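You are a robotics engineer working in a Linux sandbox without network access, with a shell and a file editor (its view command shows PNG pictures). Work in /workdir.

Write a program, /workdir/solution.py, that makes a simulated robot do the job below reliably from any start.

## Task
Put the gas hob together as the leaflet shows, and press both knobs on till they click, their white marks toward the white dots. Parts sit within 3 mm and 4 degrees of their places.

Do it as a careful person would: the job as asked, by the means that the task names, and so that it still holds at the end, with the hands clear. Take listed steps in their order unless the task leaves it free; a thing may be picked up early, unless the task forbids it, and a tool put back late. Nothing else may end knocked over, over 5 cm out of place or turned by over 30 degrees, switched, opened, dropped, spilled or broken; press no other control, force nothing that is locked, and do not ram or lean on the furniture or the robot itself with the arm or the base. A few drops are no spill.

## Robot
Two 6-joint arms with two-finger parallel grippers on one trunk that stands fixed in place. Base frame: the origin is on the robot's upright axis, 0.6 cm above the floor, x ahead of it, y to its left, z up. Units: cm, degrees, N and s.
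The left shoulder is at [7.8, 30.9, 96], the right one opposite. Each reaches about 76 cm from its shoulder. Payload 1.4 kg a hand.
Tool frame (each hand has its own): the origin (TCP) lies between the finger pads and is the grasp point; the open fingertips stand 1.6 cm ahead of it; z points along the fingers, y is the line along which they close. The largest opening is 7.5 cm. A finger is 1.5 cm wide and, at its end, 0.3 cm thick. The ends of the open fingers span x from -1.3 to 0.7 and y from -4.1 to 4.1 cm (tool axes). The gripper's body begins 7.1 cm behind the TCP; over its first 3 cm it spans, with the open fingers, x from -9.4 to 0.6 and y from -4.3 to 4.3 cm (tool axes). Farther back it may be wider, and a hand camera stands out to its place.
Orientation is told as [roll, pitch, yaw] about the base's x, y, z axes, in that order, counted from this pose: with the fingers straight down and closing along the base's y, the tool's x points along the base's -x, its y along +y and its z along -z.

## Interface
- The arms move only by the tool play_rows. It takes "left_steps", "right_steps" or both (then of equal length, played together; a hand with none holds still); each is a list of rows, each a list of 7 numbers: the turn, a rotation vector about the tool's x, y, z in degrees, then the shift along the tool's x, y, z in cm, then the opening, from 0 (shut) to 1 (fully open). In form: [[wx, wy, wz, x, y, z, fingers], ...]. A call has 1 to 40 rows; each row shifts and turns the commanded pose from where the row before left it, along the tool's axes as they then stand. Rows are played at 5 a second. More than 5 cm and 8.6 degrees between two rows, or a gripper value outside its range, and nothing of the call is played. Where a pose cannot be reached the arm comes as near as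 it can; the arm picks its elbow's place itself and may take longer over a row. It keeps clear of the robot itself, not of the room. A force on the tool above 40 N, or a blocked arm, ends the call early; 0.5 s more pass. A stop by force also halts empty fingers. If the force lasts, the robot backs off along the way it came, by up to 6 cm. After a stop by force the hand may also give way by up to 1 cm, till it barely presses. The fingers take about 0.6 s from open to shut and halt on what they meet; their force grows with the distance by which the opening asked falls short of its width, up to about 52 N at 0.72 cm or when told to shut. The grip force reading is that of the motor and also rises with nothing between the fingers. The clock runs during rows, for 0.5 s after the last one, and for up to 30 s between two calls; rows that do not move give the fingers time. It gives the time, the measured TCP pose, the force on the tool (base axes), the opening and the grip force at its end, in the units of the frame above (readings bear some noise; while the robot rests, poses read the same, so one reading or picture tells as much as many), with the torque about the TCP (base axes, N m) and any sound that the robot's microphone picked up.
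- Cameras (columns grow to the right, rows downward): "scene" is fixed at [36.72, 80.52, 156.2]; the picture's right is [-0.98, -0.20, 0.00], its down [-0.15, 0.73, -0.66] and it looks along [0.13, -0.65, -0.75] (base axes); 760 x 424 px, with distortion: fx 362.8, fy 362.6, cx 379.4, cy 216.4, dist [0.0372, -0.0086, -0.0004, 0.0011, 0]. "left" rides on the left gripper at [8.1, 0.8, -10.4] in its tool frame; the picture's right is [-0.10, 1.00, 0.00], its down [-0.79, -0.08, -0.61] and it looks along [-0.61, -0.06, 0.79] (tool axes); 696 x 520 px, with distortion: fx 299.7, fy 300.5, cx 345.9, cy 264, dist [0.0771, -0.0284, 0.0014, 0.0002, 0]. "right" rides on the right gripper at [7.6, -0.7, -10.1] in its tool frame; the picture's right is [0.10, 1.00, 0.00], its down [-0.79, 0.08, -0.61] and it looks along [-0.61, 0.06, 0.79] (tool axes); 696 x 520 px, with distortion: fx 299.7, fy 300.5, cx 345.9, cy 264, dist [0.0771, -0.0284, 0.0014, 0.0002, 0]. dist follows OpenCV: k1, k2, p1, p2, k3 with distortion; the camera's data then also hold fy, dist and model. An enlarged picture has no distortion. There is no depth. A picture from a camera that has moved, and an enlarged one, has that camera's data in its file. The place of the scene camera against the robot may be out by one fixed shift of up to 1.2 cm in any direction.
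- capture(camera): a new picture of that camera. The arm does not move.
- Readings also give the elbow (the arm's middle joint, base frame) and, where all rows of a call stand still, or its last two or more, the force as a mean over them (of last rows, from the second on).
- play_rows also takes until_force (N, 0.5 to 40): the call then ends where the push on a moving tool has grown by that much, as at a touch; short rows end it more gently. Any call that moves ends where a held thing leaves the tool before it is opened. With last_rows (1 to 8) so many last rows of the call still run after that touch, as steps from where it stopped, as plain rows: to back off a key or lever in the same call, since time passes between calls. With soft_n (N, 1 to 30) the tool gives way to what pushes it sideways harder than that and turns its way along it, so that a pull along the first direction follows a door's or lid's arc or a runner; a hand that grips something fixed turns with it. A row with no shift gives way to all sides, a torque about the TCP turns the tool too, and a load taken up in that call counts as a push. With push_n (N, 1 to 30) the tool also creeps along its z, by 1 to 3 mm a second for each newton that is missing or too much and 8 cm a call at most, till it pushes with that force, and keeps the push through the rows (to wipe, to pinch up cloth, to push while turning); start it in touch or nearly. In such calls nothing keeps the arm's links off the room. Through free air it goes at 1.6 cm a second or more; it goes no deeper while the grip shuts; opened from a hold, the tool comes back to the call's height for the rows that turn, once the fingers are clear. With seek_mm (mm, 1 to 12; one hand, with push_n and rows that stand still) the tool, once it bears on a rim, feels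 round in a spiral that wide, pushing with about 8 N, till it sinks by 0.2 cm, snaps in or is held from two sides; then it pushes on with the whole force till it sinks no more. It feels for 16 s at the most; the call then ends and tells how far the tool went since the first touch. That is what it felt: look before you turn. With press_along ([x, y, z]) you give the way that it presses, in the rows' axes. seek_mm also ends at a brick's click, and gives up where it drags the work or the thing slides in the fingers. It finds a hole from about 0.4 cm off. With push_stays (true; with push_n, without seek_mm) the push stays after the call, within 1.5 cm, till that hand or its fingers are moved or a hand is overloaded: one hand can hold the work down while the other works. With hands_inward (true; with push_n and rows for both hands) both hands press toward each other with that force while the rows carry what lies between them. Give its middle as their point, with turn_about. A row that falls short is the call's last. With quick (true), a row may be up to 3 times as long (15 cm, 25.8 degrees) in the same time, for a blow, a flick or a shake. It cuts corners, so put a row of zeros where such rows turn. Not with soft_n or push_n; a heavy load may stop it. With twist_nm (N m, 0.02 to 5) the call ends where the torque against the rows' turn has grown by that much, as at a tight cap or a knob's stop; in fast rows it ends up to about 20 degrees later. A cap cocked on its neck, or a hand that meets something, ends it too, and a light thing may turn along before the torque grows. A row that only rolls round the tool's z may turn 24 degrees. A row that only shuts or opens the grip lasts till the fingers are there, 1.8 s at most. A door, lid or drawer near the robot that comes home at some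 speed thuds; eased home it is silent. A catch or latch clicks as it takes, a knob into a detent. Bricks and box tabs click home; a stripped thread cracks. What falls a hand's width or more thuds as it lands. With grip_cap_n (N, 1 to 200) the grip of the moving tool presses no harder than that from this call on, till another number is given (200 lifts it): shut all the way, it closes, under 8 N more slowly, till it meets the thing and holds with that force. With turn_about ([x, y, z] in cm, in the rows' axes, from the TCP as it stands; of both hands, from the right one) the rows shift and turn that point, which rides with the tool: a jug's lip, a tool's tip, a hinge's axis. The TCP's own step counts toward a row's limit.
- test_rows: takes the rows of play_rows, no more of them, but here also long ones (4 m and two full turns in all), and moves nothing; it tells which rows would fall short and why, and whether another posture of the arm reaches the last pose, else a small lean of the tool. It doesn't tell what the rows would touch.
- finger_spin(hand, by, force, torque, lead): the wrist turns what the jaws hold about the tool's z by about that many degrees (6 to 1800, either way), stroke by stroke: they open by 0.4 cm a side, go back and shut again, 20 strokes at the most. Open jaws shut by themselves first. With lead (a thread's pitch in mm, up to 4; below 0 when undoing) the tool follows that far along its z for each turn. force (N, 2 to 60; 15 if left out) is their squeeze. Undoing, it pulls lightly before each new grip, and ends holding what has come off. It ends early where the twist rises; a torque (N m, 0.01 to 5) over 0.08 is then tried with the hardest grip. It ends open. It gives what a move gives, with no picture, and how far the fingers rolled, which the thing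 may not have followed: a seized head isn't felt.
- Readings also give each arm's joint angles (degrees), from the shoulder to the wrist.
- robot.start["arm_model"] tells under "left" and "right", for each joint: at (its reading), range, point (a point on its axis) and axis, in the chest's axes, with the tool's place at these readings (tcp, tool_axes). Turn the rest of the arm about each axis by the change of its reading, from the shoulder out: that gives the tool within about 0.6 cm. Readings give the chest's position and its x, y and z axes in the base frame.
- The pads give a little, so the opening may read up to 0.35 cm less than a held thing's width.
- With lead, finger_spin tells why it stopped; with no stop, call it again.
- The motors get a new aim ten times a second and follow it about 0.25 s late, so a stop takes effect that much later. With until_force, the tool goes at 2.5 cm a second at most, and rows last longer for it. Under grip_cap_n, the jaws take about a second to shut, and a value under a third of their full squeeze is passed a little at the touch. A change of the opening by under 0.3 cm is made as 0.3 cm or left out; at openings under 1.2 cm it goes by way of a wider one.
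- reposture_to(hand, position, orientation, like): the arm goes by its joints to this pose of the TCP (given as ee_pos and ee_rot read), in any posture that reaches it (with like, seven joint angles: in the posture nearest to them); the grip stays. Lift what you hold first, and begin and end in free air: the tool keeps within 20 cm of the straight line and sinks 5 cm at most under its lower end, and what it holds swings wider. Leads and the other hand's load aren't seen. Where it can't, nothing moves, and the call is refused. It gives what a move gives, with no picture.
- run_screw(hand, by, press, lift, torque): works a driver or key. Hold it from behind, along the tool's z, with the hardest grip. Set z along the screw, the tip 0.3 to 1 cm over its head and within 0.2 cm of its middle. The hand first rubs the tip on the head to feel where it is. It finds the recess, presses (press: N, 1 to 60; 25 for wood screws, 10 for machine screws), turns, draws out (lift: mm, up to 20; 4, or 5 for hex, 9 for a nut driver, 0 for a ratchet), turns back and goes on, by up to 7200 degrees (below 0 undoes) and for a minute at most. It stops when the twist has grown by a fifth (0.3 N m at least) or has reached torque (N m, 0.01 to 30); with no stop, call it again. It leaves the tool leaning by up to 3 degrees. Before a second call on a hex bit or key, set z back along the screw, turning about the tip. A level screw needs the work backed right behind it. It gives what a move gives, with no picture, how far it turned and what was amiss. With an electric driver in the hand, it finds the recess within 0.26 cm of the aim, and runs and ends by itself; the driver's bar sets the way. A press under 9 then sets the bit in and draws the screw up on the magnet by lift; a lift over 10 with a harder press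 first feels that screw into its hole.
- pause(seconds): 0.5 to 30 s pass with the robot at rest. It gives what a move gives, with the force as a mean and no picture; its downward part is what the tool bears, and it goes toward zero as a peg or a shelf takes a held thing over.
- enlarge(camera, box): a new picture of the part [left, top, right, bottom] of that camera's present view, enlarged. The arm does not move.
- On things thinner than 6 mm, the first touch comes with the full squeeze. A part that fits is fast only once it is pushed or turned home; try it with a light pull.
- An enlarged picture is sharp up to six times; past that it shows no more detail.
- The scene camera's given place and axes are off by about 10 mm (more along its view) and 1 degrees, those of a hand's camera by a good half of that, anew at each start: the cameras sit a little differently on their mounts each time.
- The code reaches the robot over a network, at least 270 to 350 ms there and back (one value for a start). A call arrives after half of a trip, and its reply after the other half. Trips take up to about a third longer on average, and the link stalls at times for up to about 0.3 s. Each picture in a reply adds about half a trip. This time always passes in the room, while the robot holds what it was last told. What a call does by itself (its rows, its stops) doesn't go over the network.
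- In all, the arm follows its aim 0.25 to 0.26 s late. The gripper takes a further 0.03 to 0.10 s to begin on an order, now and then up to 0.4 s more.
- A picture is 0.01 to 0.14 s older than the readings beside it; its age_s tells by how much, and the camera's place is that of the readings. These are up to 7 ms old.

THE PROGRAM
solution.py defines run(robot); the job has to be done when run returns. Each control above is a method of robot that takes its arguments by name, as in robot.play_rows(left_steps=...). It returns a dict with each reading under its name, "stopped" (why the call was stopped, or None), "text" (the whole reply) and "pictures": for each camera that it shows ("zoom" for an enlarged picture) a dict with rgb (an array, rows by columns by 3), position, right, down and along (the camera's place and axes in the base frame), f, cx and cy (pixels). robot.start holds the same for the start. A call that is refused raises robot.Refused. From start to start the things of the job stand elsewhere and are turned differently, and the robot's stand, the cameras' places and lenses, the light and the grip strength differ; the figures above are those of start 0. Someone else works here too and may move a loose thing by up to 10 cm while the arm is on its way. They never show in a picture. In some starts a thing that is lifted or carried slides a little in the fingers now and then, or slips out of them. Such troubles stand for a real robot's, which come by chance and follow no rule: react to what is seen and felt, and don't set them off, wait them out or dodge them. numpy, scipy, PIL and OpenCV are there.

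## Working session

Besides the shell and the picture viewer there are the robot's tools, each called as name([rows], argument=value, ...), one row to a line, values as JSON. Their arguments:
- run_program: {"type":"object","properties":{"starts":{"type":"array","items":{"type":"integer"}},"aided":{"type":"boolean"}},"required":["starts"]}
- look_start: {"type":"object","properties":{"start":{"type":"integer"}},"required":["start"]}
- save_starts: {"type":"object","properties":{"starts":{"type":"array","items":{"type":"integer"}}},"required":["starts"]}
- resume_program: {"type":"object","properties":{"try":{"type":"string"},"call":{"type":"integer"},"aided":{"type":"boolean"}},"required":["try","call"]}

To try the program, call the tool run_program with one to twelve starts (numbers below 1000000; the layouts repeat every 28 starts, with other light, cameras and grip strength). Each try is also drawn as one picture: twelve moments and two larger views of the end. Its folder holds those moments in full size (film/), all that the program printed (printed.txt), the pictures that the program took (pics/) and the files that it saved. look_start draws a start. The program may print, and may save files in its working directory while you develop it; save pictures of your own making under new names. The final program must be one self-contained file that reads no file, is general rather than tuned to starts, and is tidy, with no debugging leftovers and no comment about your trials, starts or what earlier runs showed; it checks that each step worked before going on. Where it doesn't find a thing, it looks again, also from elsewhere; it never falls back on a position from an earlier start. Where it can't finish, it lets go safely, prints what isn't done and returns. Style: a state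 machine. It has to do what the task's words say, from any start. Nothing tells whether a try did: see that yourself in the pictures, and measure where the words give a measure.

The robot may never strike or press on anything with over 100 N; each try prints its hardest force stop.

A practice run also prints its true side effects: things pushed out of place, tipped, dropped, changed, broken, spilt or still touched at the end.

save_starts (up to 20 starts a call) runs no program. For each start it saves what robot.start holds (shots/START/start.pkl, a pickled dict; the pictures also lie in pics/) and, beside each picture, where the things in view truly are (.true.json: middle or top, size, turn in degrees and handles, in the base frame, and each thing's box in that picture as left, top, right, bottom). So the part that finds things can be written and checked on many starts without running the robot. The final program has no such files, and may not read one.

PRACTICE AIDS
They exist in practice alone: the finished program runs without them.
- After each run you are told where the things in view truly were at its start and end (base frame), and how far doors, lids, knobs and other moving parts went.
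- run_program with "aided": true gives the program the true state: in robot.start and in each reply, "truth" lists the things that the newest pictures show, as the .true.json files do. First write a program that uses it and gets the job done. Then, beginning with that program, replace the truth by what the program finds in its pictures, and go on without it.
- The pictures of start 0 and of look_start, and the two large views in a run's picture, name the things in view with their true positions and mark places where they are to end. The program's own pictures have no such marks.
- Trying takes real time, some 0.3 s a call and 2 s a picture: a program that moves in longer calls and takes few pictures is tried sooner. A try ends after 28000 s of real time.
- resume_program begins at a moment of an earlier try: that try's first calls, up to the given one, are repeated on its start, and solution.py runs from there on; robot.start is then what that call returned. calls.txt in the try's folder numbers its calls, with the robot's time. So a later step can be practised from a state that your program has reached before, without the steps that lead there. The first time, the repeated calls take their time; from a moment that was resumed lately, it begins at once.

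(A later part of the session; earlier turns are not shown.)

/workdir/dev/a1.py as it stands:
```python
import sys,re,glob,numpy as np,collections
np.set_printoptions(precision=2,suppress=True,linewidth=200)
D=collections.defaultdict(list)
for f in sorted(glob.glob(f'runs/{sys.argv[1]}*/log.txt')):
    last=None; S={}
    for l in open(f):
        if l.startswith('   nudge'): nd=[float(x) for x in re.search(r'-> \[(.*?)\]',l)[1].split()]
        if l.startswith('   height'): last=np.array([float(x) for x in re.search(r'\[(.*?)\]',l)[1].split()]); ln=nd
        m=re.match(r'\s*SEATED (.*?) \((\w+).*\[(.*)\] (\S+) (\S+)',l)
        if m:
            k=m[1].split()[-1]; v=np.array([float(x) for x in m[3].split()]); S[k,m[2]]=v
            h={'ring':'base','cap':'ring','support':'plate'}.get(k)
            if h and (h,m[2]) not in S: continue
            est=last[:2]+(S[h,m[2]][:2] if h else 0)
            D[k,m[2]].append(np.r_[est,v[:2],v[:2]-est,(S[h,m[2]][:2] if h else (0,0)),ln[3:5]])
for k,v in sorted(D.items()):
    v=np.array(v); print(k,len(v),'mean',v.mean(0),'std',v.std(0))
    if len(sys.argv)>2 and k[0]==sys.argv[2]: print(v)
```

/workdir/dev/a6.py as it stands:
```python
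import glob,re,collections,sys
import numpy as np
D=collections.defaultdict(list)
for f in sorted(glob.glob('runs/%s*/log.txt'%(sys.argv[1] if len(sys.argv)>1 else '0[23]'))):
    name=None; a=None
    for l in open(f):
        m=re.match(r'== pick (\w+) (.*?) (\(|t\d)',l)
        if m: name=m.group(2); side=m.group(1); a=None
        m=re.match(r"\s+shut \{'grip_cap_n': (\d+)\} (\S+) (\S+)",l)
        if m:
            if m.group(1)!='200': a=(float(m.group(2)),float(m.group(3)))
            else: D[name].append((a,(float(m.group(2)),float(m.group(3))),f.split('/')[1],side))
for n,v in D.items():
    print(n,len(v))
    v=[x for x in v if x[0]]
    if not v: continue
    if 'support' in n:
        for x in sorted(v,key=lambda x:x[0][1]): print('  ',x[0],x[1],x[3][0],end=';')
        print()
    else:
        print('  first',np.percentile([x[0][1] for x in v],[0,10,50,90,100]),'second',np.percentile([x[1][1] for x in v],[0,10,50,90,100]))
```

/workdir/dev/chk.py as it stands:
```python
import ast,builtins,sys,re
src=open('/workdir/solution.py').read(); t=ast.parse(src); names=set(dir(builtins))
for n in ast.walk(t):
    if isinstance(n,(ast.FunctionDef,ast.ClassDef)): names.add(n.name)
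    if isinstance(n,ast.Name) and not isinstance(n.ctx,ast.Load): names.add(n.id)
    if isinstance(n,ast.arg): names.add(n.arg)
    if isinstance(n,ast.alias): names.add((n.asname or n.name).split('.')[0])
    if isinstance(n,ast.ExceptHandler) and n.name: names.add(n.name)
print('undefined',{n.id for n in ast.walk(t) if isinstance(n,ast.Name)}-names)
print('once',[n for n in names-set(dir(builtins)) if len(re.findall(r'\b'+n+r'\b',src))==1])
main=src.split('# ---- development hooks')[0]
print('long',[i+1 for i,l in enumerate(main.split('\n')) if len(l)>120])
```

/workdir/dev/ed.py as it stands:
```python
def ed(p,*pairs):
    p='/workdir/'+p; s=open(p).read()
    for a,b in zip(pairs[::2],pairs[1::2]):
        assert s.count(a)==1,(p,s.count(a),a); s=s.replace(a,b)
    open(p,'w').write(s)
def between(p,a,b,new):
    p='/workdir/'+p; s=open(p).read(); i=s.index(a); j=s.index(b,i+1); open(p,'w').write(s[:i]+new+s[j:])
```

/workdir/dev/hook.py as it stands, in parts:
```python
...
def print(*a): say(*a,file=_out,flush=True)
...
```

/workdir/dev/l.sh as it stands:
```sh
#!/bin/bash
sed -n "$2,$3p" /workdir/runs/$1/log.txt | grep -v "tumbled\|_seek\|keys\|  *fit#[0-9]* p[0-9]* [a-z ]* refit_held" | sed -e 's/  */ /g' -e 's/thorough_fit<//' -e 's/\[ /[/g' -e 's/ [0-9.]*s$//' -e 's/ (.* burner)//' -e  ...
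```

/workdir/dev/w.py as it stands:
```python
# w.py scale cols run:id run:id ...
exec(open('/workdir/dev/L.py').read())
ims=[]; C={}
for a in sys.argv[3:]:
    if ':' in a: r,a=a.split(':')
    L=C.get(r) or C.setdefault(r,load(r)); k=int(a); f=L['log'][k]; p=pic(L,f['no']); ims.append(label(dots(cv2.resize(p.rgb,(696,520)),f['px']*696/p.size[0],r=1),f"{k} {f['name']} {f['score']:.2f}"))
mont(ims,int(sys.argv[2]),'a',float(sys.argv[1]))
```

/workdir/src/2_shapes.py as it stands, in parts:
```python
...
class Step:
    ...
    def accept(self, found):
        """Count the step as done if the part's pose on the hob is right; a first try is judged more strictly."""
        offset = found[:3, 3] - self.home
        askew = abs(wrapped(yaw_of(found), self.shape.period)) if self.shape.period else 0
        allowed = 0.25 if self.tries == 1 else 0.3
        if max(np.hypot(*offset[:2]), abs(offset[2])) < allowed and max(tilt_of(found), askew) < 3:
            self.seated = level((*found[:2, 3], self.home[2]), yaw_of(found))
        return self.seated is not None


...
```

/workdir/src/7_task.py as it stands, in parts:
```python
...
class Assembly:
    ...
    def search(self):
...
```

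```bash
cd /workdir && cat > dev/judge.py <<'E'
# stdin: one line per start: name hobx hoby hobturn then 12 x y pairs
import sys,numpy as np
from scipy.optimize import least_squares
for l in sys.stdin:
    w=l.split(); 
    if not w: continue
    v=np.array(w[1:],float); h=v[:2]; P=v[3:].reshape(12,2)
    def loc(t):
        a=np.radians(t+90); return (P-h)@np.array([[np.cos(a),-np.sin(a)],[np.sin(a),np.cos(a)]])
    L=loc(v[2]); H=np.c_[np.r_[[2.2]*10,-10.8,-10.8],np.sign(L[:,1])*np.r_[[11]*10,4.5,4.5]]
    t=min(v[2]+np.linspace(-.5,.5,21),key=lambda t:((loc(t)-H)[[1,6,10,11]]**2).sum())
    print(w[0],np.round(10*np.linalg.norm(loc(t)-H,axis=1),1))
E
python3 dev/judge.py <<'E'
566 42.6 7.4 -102 47.1 17.7 47.0 17.6 47.0 17.6 46.9 17.6 47.1 17.7 42.6 -3.8 42.5 -3.9 42.5 -4.0 42.6 -4.0 42.6 -3.9 33.0 14.1 31.1 5.3
567 52.7 7.0 -95 55.8 17.8 55.8 17.8 55.7 17.9 55.8 17.9 55.8 17.8 53.9 -4.2 53.9 -4.2 53.9 -4.3 53.9 -4.3 54.0 -4.3 42.3 12.4 41.5 3.4
570 46.2 3.2 -94 49.2 14.0 49.2 14.0 49.2 14.1 49.2 14.1 49.3 14.0 47.7 -7.9 47.6 -7.9 47.6 -8.0 47.6 -8.0 47.7 -7.9 35.8 8.4 35.2 -0.6
578 43.0 8.8 -83 43.7 20.0 43.8 20.1 43.7 20.2 43.7 20.2 43.8 20.0 46.6 -1.9 46.5 -1.7 46.5 -1.9 46.5 -1.9 46.6 -1.7 31.7 11.9 32.8 3.0
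579 44.8 1.5 -91 47.3 12.6 47.2 12.5 47.2 12.5 47.3 12.6 47.3 12.6 46.7 -9.5 46.7 -9.5 46.7 -9.6 46.8 -9.6 46.8 -9.5 34.1 6.3 33.9 -2.7
586 47.4 1.3 -89 49.2 12.4 49.3 12.3 49.2 12.3 49.2 12.3 49.3 12.3 49.8 -9.6 49.9 -9.7 49.8 -9.7 49.8 -9.7 50.0 -9.7 36.5 5.5 36.7 -3.5
569 41.2 8.0 -86 42.7 19.2 42.7 19.2 42.6 19.2 42.6 19.2 42.8 19.1 44.2 -2.8 44.0 -2.8 44.0 -2.8 44.0 -2.9 44.0 -2.8 30.7 2.8 30.1 11.8
577 40.0 8.4 -75 39.4 19.5 39.3 19.7 39.3 19.6 39.3 19.7 39.4 19.6 44.9 -1.7 44.8 -1.6 44.8 -1.6 44.7 -1.6 45.0 -1.6 28.4 10.1 30.7 1.4
561 48.8 19.1 -81 49.5 30.3 49.3 30.3 49.2 30.3 49.3 30.3 49.4 30.4 52.6 8.6 52.6 8.6 52.5 8.7 52.5 8.6 52.6 8.6 37.5 22.0 38.8 13.1
571 43.8 12.5 -78 43.8 23.6 43.7 23.6 43.7 23.5 43.7 23.5 43.9 23.7 48.3 2.1 48.3 2.2 48.2 2.2 48.2 2.2 48.3 2.2 32.3 14.7 34.2 5.9
581 50.0 12.0 -83 50.8 23.2 50.7 23.3 50.6 23.4 50.7 23.3 50.8 23.2 53.6 1.3 53.5 1.4 53.5 1.3 53.5 1.3 53.6 1.4 38.7 15.1 39.8 6.2
568 47.9 13.3 -75 47.1 24.6 47.2 24.5 47.1 24.6 47.2 24.5 47.2 24.4 52.9 3.1 52.8 3.1 52.9 3.1 52.8 3.1 52.8 3.1 36.3 14.9 38.6 6.2
E
python3 dev/a1.py 039; dev/l.sh 039_start567 390 402 170;  dev/l.sh 039_start567 772 787 170
```

```text
566 [0.4 1.1 1.1 1.8 0.4 1.6 1.  1.9 2.4 1.8 0.4 0.4]
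567 [0.4 0.4 1.8 1.3 0.4 0.7 0.7 1.6 1.6 1.6 0.2 0.7]
570 [0.5 0.5 0.9 0.9 1.5 0.7 0.4 0.8 0.8 0.7 0.7 1. ]
578 [1.1 1.1 2.4 2.4 0.2 0.8 1.5 0.8 0.8 1.5 0.3 0.5]
579 [1.6 0.9 0.9 1.6 1.6 0.6 0.6 0.6 0.9 0.9 0.4 0.4]
586 [1.2 0.5 1.2 1.2 0.5 1.  0.6 1.1 1.1 1.3 0.2 0.3]
569 [0.8 0.8 1.3 1.3 1.  1.2 1.  1.  1.1 1.  0.3 0.4]
577 [1.  1.3 0.8 1.3 0.2 0.2 1.3 1.3 2.1 1.5 0.5 0.7]
561 [1.5 0.5 1.5 0.5 1.1 0.5 0.5 1.8 1.2 0.5 0.7 0.5]
571 [1.7 1.2 2.2 2.2 2.3 1.2 0.7 0.3 0.3 0.7 0.3 0.5]
581 [0.1 1.5 2.9 1.5 0.1 0.7 0.8 1.  1.  0.5 0.2 0.6]
568 [1.7 0.4 1.7 0.4 1.  1.4 1.2 1.4 1.2 1.2 0.2 0.1]
('base', 'large') 12 mean [-0.   -0.    0.02 -0.01  0.02 -0.01  0.    0.   -0.01  0.01] std [0.02 0.03 0.02 0.04 0.02 0.02 0.   0.   0.02 0.04]
('base', 'small') 12 mean [-0.01  0.02  0.02  0.05  0.03  0.03  0.    0.   -0.01 -0.01] std [0.03 0.04 0.03 0.04 0.02 0.01 0.   0.   0.03 0.05]
('cap', 'large') 12 mean [ 0.01  0.02  0.    0.   -0.01 -0.01 -0.    0.01 -0.    0.01] std [0.04 0.05 0.03 0.11 0.03 0.1  0.03 0.05 0.05 0.02]
('cap', 'small') 12 mean [-0.01  0.01 -0.04  0.01 -0.03  0.01  0.02  0.04  0.02 -0.02] std [0.04 0.05 0.07 0.08 0.05 0.09 0.03 0.04 0.04 0.02]
('knob', 'large') 12 mean [-0.02  0.02  0.03  0.01  0.05 -0.01  0.    0.    0.02 -0.02] std [0.02 0.03 0.01 0.02 0.02 0.03 0.   0.   0.02 0.03]
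('knob', 'small') 12 mean [-0.02  0.01  0.01  0.05  0.04  0.04  0.    0.    0.02 -0.01] std [0.03 0.03 0.01 0.02 0.04 0.03 0.   0.   0.03 0.03]
('plate', 'large') 12 mean [ 0.03 -0.    0.06 -0.04  0.03 -0.03  0.    0.   -0.03  0.  ] std [0.04 0.07 0.04 0.07 0.02 0.01 0.   0.   0.03 0.02]
('plate', 'small') 12 mean [ 0.02 -0.01  0.04  0.04  0.02  0.04  0.    0.   -0.04  0.01] std [0.04 0.06 0.04 0.07 0.02 0.02 0.   0.   0.02 0.04]
('ring', 'large') 12 mean [-0.02  0.01 -0.    0.01  0.02 -0.01  0.02 -0.01  0.02 -0.01] std [0.03 0.05 0.03 0.05 0.02 0.01 0.02 0.04 0.04 0.02]
('ring', 'small') 12 mean [-0.01  0.02  0.02  0.04  0.03  0.03  0.02  0.05  0.01 -0.  ] std [0.03 0.04 0.03 0.04 0.01 0.01 0.03 0.04 0.03 0.03]
('support', 'large') 12 mean [ 0.05 -0.    0.09 -0.01  0.04 -0.    0.06 -0.04 -0.04  0.01] std [0.05 0.06 0.05 0.07 0.04 0.03 0.04 0.07 0.05 0.04]
('support', 'small') 12 mean [ 0.02  0.01  0.08  0.05  0.05  0.04  0.04  0.04 -0.02 -0.  ] std [0.05 0.06 0.05 0.06 0.02 0.01 0.04 0.07 0.04 0.03]
 open 1.8 -> 1.77
 fit#318 p56 large base refit<close_look sc 0.61 n 2006 d [-0.01 -0. -0. -0.01 0.08 0.05]
 nudge 0 [-0.11 0.04 -0.03 0.09 0.07 -0.32] -> [-0.11 0.04 -0.03 0.09 0.07 -0.32] 0.8 F[-0.3 0. -0.3] t352.4
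 fit#319 p57 large base refit<close_look sc 0.59 n 1907 d [0.02 0. 0. 0.03 -0.16 -0. ]
 fit#320 p57 large base refit<close_look sc 0.59 n 1907 d [0. 0. 0. -0. -0. 0.]
 fit#321 p57 large base refit<close_look sc 0.59 n 1906 d [0.02 0. 0. 0.03 -0.16 -0. ]
 fit#322 p57 large base refit<close_look sc 0.59 n 1907 d [0. 0. 0. -0. -0. 0.]
 nudge 8 [-0.1 -0.07 0.06 0.14 -0.03 -0.23] -> [0.3 -0.16 0.01 0.21 0.01 0.32] 1.6 F[-1.5 0.4 -0.4] t368.2
 fit#323 p58 large base refit<close_look sc 0.61 n 1649 d [-0.01 -0.02 -0. 0.01 0.06 0.05]
 nudge 8 [0.29 -0.18 0.01 0.22 0.07 -0.03] -> [-0.14 0.84 -0.4 -0.27 -0.02 -0.24] 3.5 F[-0.3 0.3 -1. ] t381.4
PICK: the fingers do not get to the large base
== recover left large base t381.4
 open 1.8 -> 1.77
 fit#551 p133 small cap refit<close_look sc 0.69 n 357 d [-0.13 0.15 0. -0.05 -0.02 0.07]
 nudge 2 [0.24 -0.78 0.07 0.26 0.06 0.13] -> [0.48 -0.12 0.18 0.01 0.08 0.04] 0.5 F[-0.1 1. -0.3] t823.1
 fit#552 p134 small cap refit<close_look sc 0.64 n 364 d [0.09 0. -0. -0.03 0.04 0.02]
 nudge 1 [0.26 -0.84 0.04 0.31 0.12 0.14] -> [0.09 -0.27 -0.03 0.06 0.01 0.06] 0.4 F[0.4 -0.1 0. ] t827.8
 fit#553 p135 small cap refit<close_look sc 0.57 n 363 d [0.05 -0.18 -0. 0.01 -0.04 0.02]
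 fit#554 p135 small cap refit<close_look sc 0.57 n 363 d [-0.01 -0.07 -0. 0.01 -0. -0. ]
 fit#555 p135 small cap refit<close_look sc 0.57 n 363 d [0.03 -0.28 -0. 0.03 -0.04 0.01]
 fit#556 p135 small cap refit<close_look sc 0.57 n 363 d [-0.01 -0.07 -0. 0.01 -0. -0. ]
 nudge 5 [0.14 -0.45 -0.03 0.07 -0.03 -0.32] -> [0.18 -0.42 -0. -0.01 -0.02 0.02] 0.3 F[0. 0. 0.] t836.2
 shut {'grip_cap_n': 7} 4.56 9.4
 shut {'grip_cap_n': 200} 4.5 58.9
 open 5.9 -> 5.89
 open 7.5 -> 7.47
PICK: the fingers have not closed well on the small cap
== recover right small cap t851.0
 call 418
```

View /workdir/runs/039_start566/film.png

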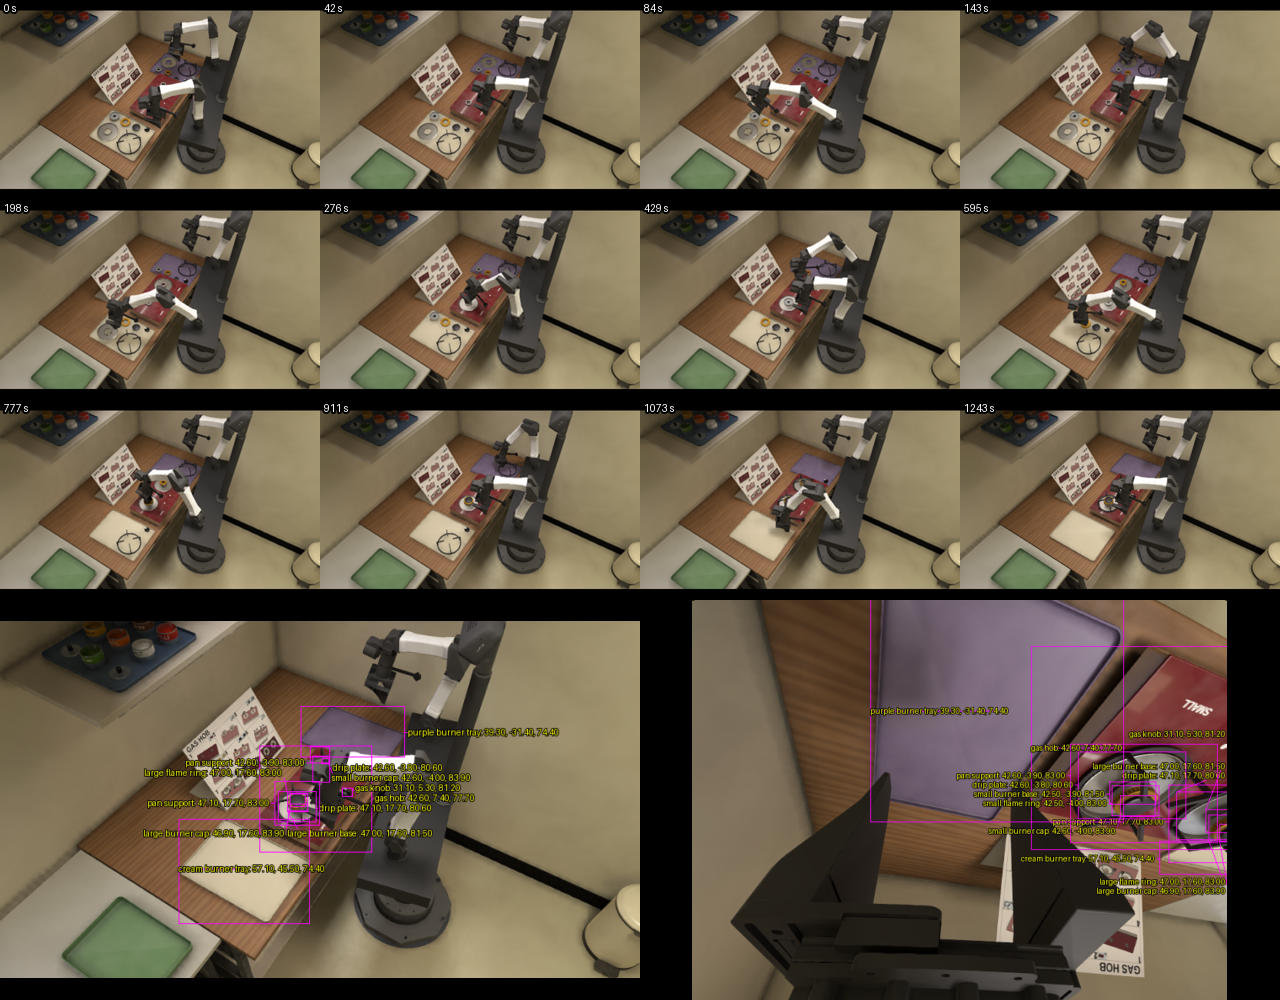

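```bash
cd /workdir && cat > /tmp/r39.txt <<'E'
566 42.6 7.4 -102 47.1 17.7 47.0 17.6 47.0 17.6 46.9 17.6 47.1 17.7 42.6 -3.8 42.5 -3.9 42.5 -4.0 42.6 -4.0 42.6 -3.9 33.0 14.1 31.1 5.3
567 52.7 7.0 -95 55.8 17.8 55.8 17.8 55.7 17.9 55.8 17.9 55.8 17.8 53.9 -4.2 53.9 -4.2 53.9 -4.3 53.9 -4.3 54.0 -4.3 42.3 12.4 41.5 3.4
570 46.2 3.2 -94 49.2 14.0 49.2 14.0 49.2 14.1 49.2 14.1 49.3 14.0 47.7 -7.9 47.6 -7.9 47.6 -8.0 47.6 -8.0 47.7 -7.9 35.8 8.4 35.2 -0.6
578 43.0 8.8 -83 43.7 20.0 43.8 20.1 43.7 20.2 43.7 20.2 43.8 20.0 46.6 -1.9 46.5 -1.7 46.5 -1.9 46.5 -1.9 46.6 -1.7 31.7 11.9 32.8 3.0
579 44.8 1.5 -91 47.3 12.6 47.2 12.5 47.2 12.5 47.3 12.6 47.3 12.6 46.7 -9.5 46.7 -9.5 46.7 -9.6 46.8 -9.6 46.8 -9.5 34.1 6.3 33.9 -2.7
586 47.4 1.3 -89 49.2 12.4 49.3 12.3 49.2 12.3 49.2 12.3 49.3 12.3 49.8 -9.6 49.9 -9.7 49.8 -9.7 49.8 -9.7 50.0 -9.7 36.5 5.5 36.7 -3.5
569 41.2 8.0 -86 42.7 19.2 42.7 19.2 42.6 19.2 42.6 19.2 42.8 19.1 44.2 -2.8 44.0 -2.8 44.0 -2.8 44.0 -2.9 44.0 -2.8 30.1 11.8 30.7 2.8
577 40.0 8.4 -75 39.4 19.5 39.3 19.7 39.3 19.6 39.3 19.7 39.4 19.6 44.9 -1.7 44.8 -1.6 44.8 -1.6 44.7 -1.6 45.0 -1.6 28.4 10.1 30.7 1.4
561 48.8 19.1 -81 49.5 30.3 49.3 30.3 49.2 30.3 49.3 30.3 49.4 30.4 52.6 8.6 52.6 8.6 52.5 8.7 52.5 8.6 52.6 8.6 37.5 22.0 38.8 13.1
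571 43.8 12.5 -78 43.8 23.6 43.7 23.6 43.7 23.5 43.7 23.5 43.9 23.7 48.3 2.1 48.3 2.2 48.2 2.2 48.2 2.2 48.3 2.2 32.3 14.7 34.2 5.9
581 50.0 12.0 -83 50.8 23.2 50.7 23.3 50.6 23.4 50.7 23.3 50.8 23.2 53.6 1.3 53.5 1.4 53.5 1.3 53.5 1.3 53.6 1.4 38.7 15.1 39.8 6.2
568 47.9 13.3 -75 47.1 24.6 47.2 24.5 47.1 24.6 47.2 24.5 47.2 24.4 52.9 3.1 52.8 3.1 52.9 3.1 52.8 3.1 52.8 3.1 36.3 14.9 38.6 6.2
E
cat > dev/bias.py <<'E'
import sys,re,glob,numpy as np
np.set_printoptions(precision=1,suppress=True,linewidth=200)
T=[];M=[]
names=[(p,b) for b in('large','small') for p in('plate','base','ring','cap','support')]+[('knob','large'),('knob','small')]
for l in sys.stdin:
    w=l.split()
    v=np.array(w[1:],float); h=v[:2]; P=v[3:].reshape(12,2)
    def loc(t):
        a=np.radians(t+90); return (P-h)@np.array([[np.cos(a),-np.sin(a)],[np.sin(a),np.cos(a)]])
    L=loc(v[2]); H=np.c_[np.r_[[2.2]*10,-10.8,-10.8],np.sign(L[:,1])*np.r_[[11]*10,4.5,4.5]]
    m={}
    for x in open(sorted(glob.glob(f'runs/*_start{w[0]}/log.txt'))[0]):
        k=re.search(r'SEATED .*?(\w+) \((\w+) burner\) \[(.*?)\]',x)
        if k: m[k[1],k[2]]=np.array(k[3].split(),float)[:2]
    m=np.array([m[n] for n in names])
    t=min(v[2]+np.linspace(-.5,.5,21),key=lambda t:((loc(t)-H-m)**2).sum())
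    T.append(10*(loc(t)-H)); M.append(10*m)
T=np.array(T);M=np.array(M)
for i,n in enumerate(names): print(n,'true mean',T[:,i].mean(0),'sd',T[:,i].std(0),'| seen mean',M[:,i].mean(0),'sd',M[:,i].std(0),'max %.1f'%np.linalg.norm(M[:,i],axis=1).max(),'| diff sd',(T-M)[:,i].std(0))
E
python3 dev/bias.py < /tmp/r39.txt
```

```text
('plate', 'large') true mean [0.2 0.1] sd [0.7 0.8] | seen mean [ 0.6 -0.4] sd [0.4 0.7] max 1.6 | diff sd [0.8 0.4]
('base', 'large') true mean [-0.1  0.2] sd [0.4 0.8] | seen mean [ 0.2 -0.1] sd [0.2 0.4] max 0.8 | diff sd [0.4 0.7]
('ring', 'large') true mean [-0.7  0.5] sd [0.6 1.2] | seen mean [-0.  0.] sd [0.3 0.5] max 1.1 | diff sd [0.5 1. ]
('cap', 'large') true mean [-0.4  0.4] sd [0.4 1.2] | seen mean [0. 0.] sd [0.3 1.1] max 2.4 | diff sd [0.3 0.4]
('support', 'large') true mean [0.6 0. ] sd [0.7 0.6] | seen mean [ 0.9 -0.1] sd [0.5 0.7] max 2.0 | diff sd [0.5 0.4]
('plate', 'small') true mean [ 0.1 -0.2] sd [0.6 0.7] | seen mean [0.4 0.4] sd [0.4 0.7] max 1.6 | diff sd [0.6 0.6]
('base', 'small') true mean [-0.4  0.1] sd [0.5 0.7] | seen mean [0.2 0.5] sd [0.3 0.4] max 1.6 | diff sd [0.6 0.6]
('ring', 'small') true mean [-0.5 -0.4] sd [0.5 1. ] | seen mean [0.2 0.4] sd [0.3 0.4] max 1.3 | diff sd [0.6 0.8]
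('cap', 'small') true mean [-0.5 -0.5] sd [0.8 0.8] | seen mean [-0.4  0.1] sd [0.7 0.8] max 2.4 | diff sd [0.5 0.3]
('support', 'small') true mean [ 0.4 -0. ] sd [0.7 0.8] | seen mean [0.8 0.5] sd [0.5 0.6] max 1.8 | diff sd [0.5 0.4]
('knob', 'large') true mean [0.1 0.2] sd [0.3 0.3] | seen mean [0.3 0.1] sd [0.1 0.2] max 0.6 | diff sd [0.4 0.5]
('knob', 'small') true mean [-0.   0.2] sd [0.4 0.4] | seen mean [0.1 0.5] sd [0.1 0.2] max 1.0 | diff sd [0.5 0.4]
```

```bash
cd /workdir && cat >> dev/a6.py <<'E'
for n,v in D.items(): print(n,sorted(collections.Counter(round(x[1][0],2) for x in v).items()))
E
python3 dev/a6.py "03" | tail -9; python3 dev/w.py 0.8 2 039_start567:551 553; grep -n "SEATED.*cap" runs/039*/log.txt | sed 's/runs.039_//; s/ burner//g' | awk '{print}' | cut -c1-100
```

```text
drip plate [(0.15, 2), (0.16, 1), (0.17, 1), (0.18, 1), (0.21, 1), (0.22, 1), (0.24, 2), (0.26, 1), (0.28, 1), (0.29, 1), (5.5, 1), (5.51, 5), (5.52, 10), (5.53, 2), (5.54, 1), (5.55, 1), (5.56, 3), (5.57, 2), (5.58, 5), (5.59, 3), (5.6, 3), (5.61, 3), (5.62, 2), (5.63, 3), (5.64, 2), (5.65, 2), (5.66, 7), (5.67, 9), (5.68, 13), (5.69, 4), (5.7, 5)]
large burner base [(0.29, 1), (0.33, 2), (0.36, 3), (0.39, 1), (0.41, 2), (0.42, 3), (0.44, 5), (0.45, 2), (0.46, 7), (0.47, 4), (0.48, 6), (0.49, 1), (0.81, 1), (0.83, 1), (0.84, 3), (0.85, 1), (0.86, 3), (0.87, 3), (0.88, 2), (0.9, 1)]
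small burner base [(0.82, 1), (0.84, 4), (0.86, 1), (0.87, 1), (0.88, 3), (0.9, 1), (5.59, 1), (5.6, 1), (5.61, 1), (5.62, 2), (5.63, 1), (5.64, 1), (5.65, 1), (5.66, 2), (5.67, 6), (5.68, 12), (5.69, 4), (5.7, 6), (5.71, 1)]
small flame ring [(1.82, 2), (1.87, 1), (1.9, 2), (1.92, 1), (1.94, 1), (5.59, 2), (5.6, 3), (5.61, 2), (5.62, 3), (5.63, 1), (5.64, 3), (5.65, 2), (5.66, 2), (5.67, 3), (5.68, 6), (5.69, 8), (5.7, 11), (5.71, 2)]
large flame ring [(1.58, 1), (1.6, 2), (1.61, 2), (1.62, 8), (1.63, 4), (1.64, 6), (1.65, 13), (1.66, 8), (1.67, 3), (1.68, 2), (1.69, 1)]
large burner cap [(3.86, 1), (4.84, 1), (5.66, 1), (5.67, 6), (5.68, 7), (5.69, 1), (5.7, 2), (5.71, 1), (5.72, 5), (5.73, 3), (5.74, 12), (5.75, 6), (5.76, 2)]
small burner cap [(2.29, 1), (4.07, 1), (4.08, 5), (4.09, 5), (4.1, 6), (4.11, 8), (4.12, 11), (4.13, 4), (4.14, 5), (4.15, 1), (4.5, 1)]
pan support [(0.53, 11), (0.54, 22), (0.55, 43), (0.56, 9), (0.57, 1), (0.58, 2)]
knob [(1.22, 21), (1.23, 17), (1.24, 28), (1.25, 26), (1.26, 22), (1.27, 3), (3.51, 1), (3.67, 1)]
start561/log.txt:629:   SEATED large cap (large) [ 0.01 -0.05  0.07] 0.2 0.0
start561/log.txt:712:   SEATED small cap (small) [-0.1   0.12  0.11] 0.2 0.0
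start566/log.txt:823:   SEATED large cap (large) [-0.03 -0.15  0.06] 0.1 0.0
start566/log.txt:870:   SEATED small cap (small) [ 0.13 -0.09  0.08] 0.1 -0.0
start567/log.txt:747:   SEATED large cap (large) [0.01 0.08 0.09] 0.1 -0.0
start567/log.txt:926:   SEATED small cap (small) [ 0.01 -0.08  0.12] 0.2 0.0
start568/log.txt:622:   SEATED large cap (large) [0.04 0.05 0.1 ] 0.1 -0.0
start568/log.txt:685:   SEATED small cap (small) [-0.04 -0.01  0.11] 0.3 0.0
start569/log.txt:504:   SEATED large cap (large) [-0.01  0.06  0.06] 0.1 -0.0
start569/log.txt:555:   SEATED small cap (small) [-0.03  0.04  0.04] 0.1 -0.0
start570/log.txt:562:   SEATED large cap (large) [0.06 0.06 0.07] 0.1 0.0
start570/log.txt:609:   SEATED small cap (small) [-0.1   0.02  0.07] 0.2 -0.0
start571/log.txt:541:   SEATED large cap (large) [-0.05 -0.23  0.05] 0.1 0.0
start571/log.txt:590:   SEATED small cap (small) [-0.08  0.04  0.11] 0.2 -0.0
start577/log.txt:508:   SEATED large cap (large) [-0.03  0.04  0.06] 0.1 -0.0
start577/log.txt:555:   SEATED small cap (small) [-0.14  0.2   0.11] 0.2 -0.0
start578/log.txt:529:   SEATED large cap (large) [-0.01  0.18  0.06] 0.1 -0.0
start578/log.txt:574:   SEATED small cap (small) [-0.03 -0.04  0.07] 0.1 -0.0
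start579/log.txt:546:   SEATED large cap (large) [0.04 0.05 0.04] 0.5 -0.0
start579/log.txt:593:   SEATED small cap (small) [ 0.03 -0.04  0.1 ] 0.2 -0.0
start581/log.txt:551:   SEATED large cap (large) [-0.01  0.02  0.09] 0.1 -0.0
start581/log.txt:616:   SEATED small cap (small) [-0.04 -0.05  0.08] 0.1 -0.0
start586/log.txt:510:   SEATED large cap (large) [ 0.01 -0.05  0.08] 0.1 -0.0
start586/log.txt:561:   SEATED small cap (small) [-0.08  0.03  0.09] 0.1 -0.0
```

View /workdir/view/a.png

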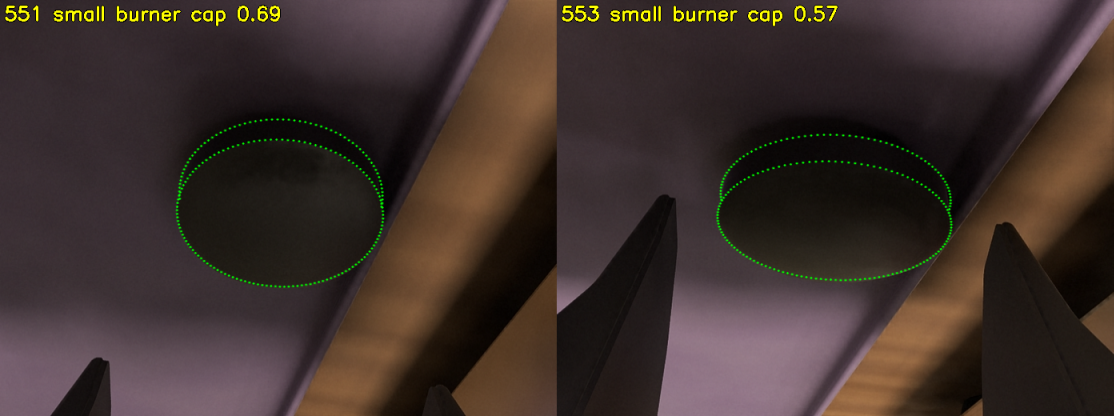

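```bash
cd /workdir && cat > /tmp/e.py <<'E'
exec(open('dev/ed.py').read())
ed('src/2_shapes.py','allowed = 0.25 if self.tries == 1 else 0.3','allowed = 0.25 if self.tries < 4 else 0.3',
'a first try is judged more strictly','early tries are judged more strictly')
E
python3 /tmp/e.py; dev/mk.sh; python3 dev/chk.py; rm -rf dev/src_039; cp -r src dev/src_039; dev/mk.sh dev/hook.py; df -h . | tail -1
```

```text
undefined set()
once ['calibrate', 'plan', 'recover', 'approach', 'carry', 'offer', 'lift', 'press', 'survey', 'inspect', 'choose', 'locate', 'review', 'pick']
long []
/dev/vda        252G   18G   64G  22% /
```

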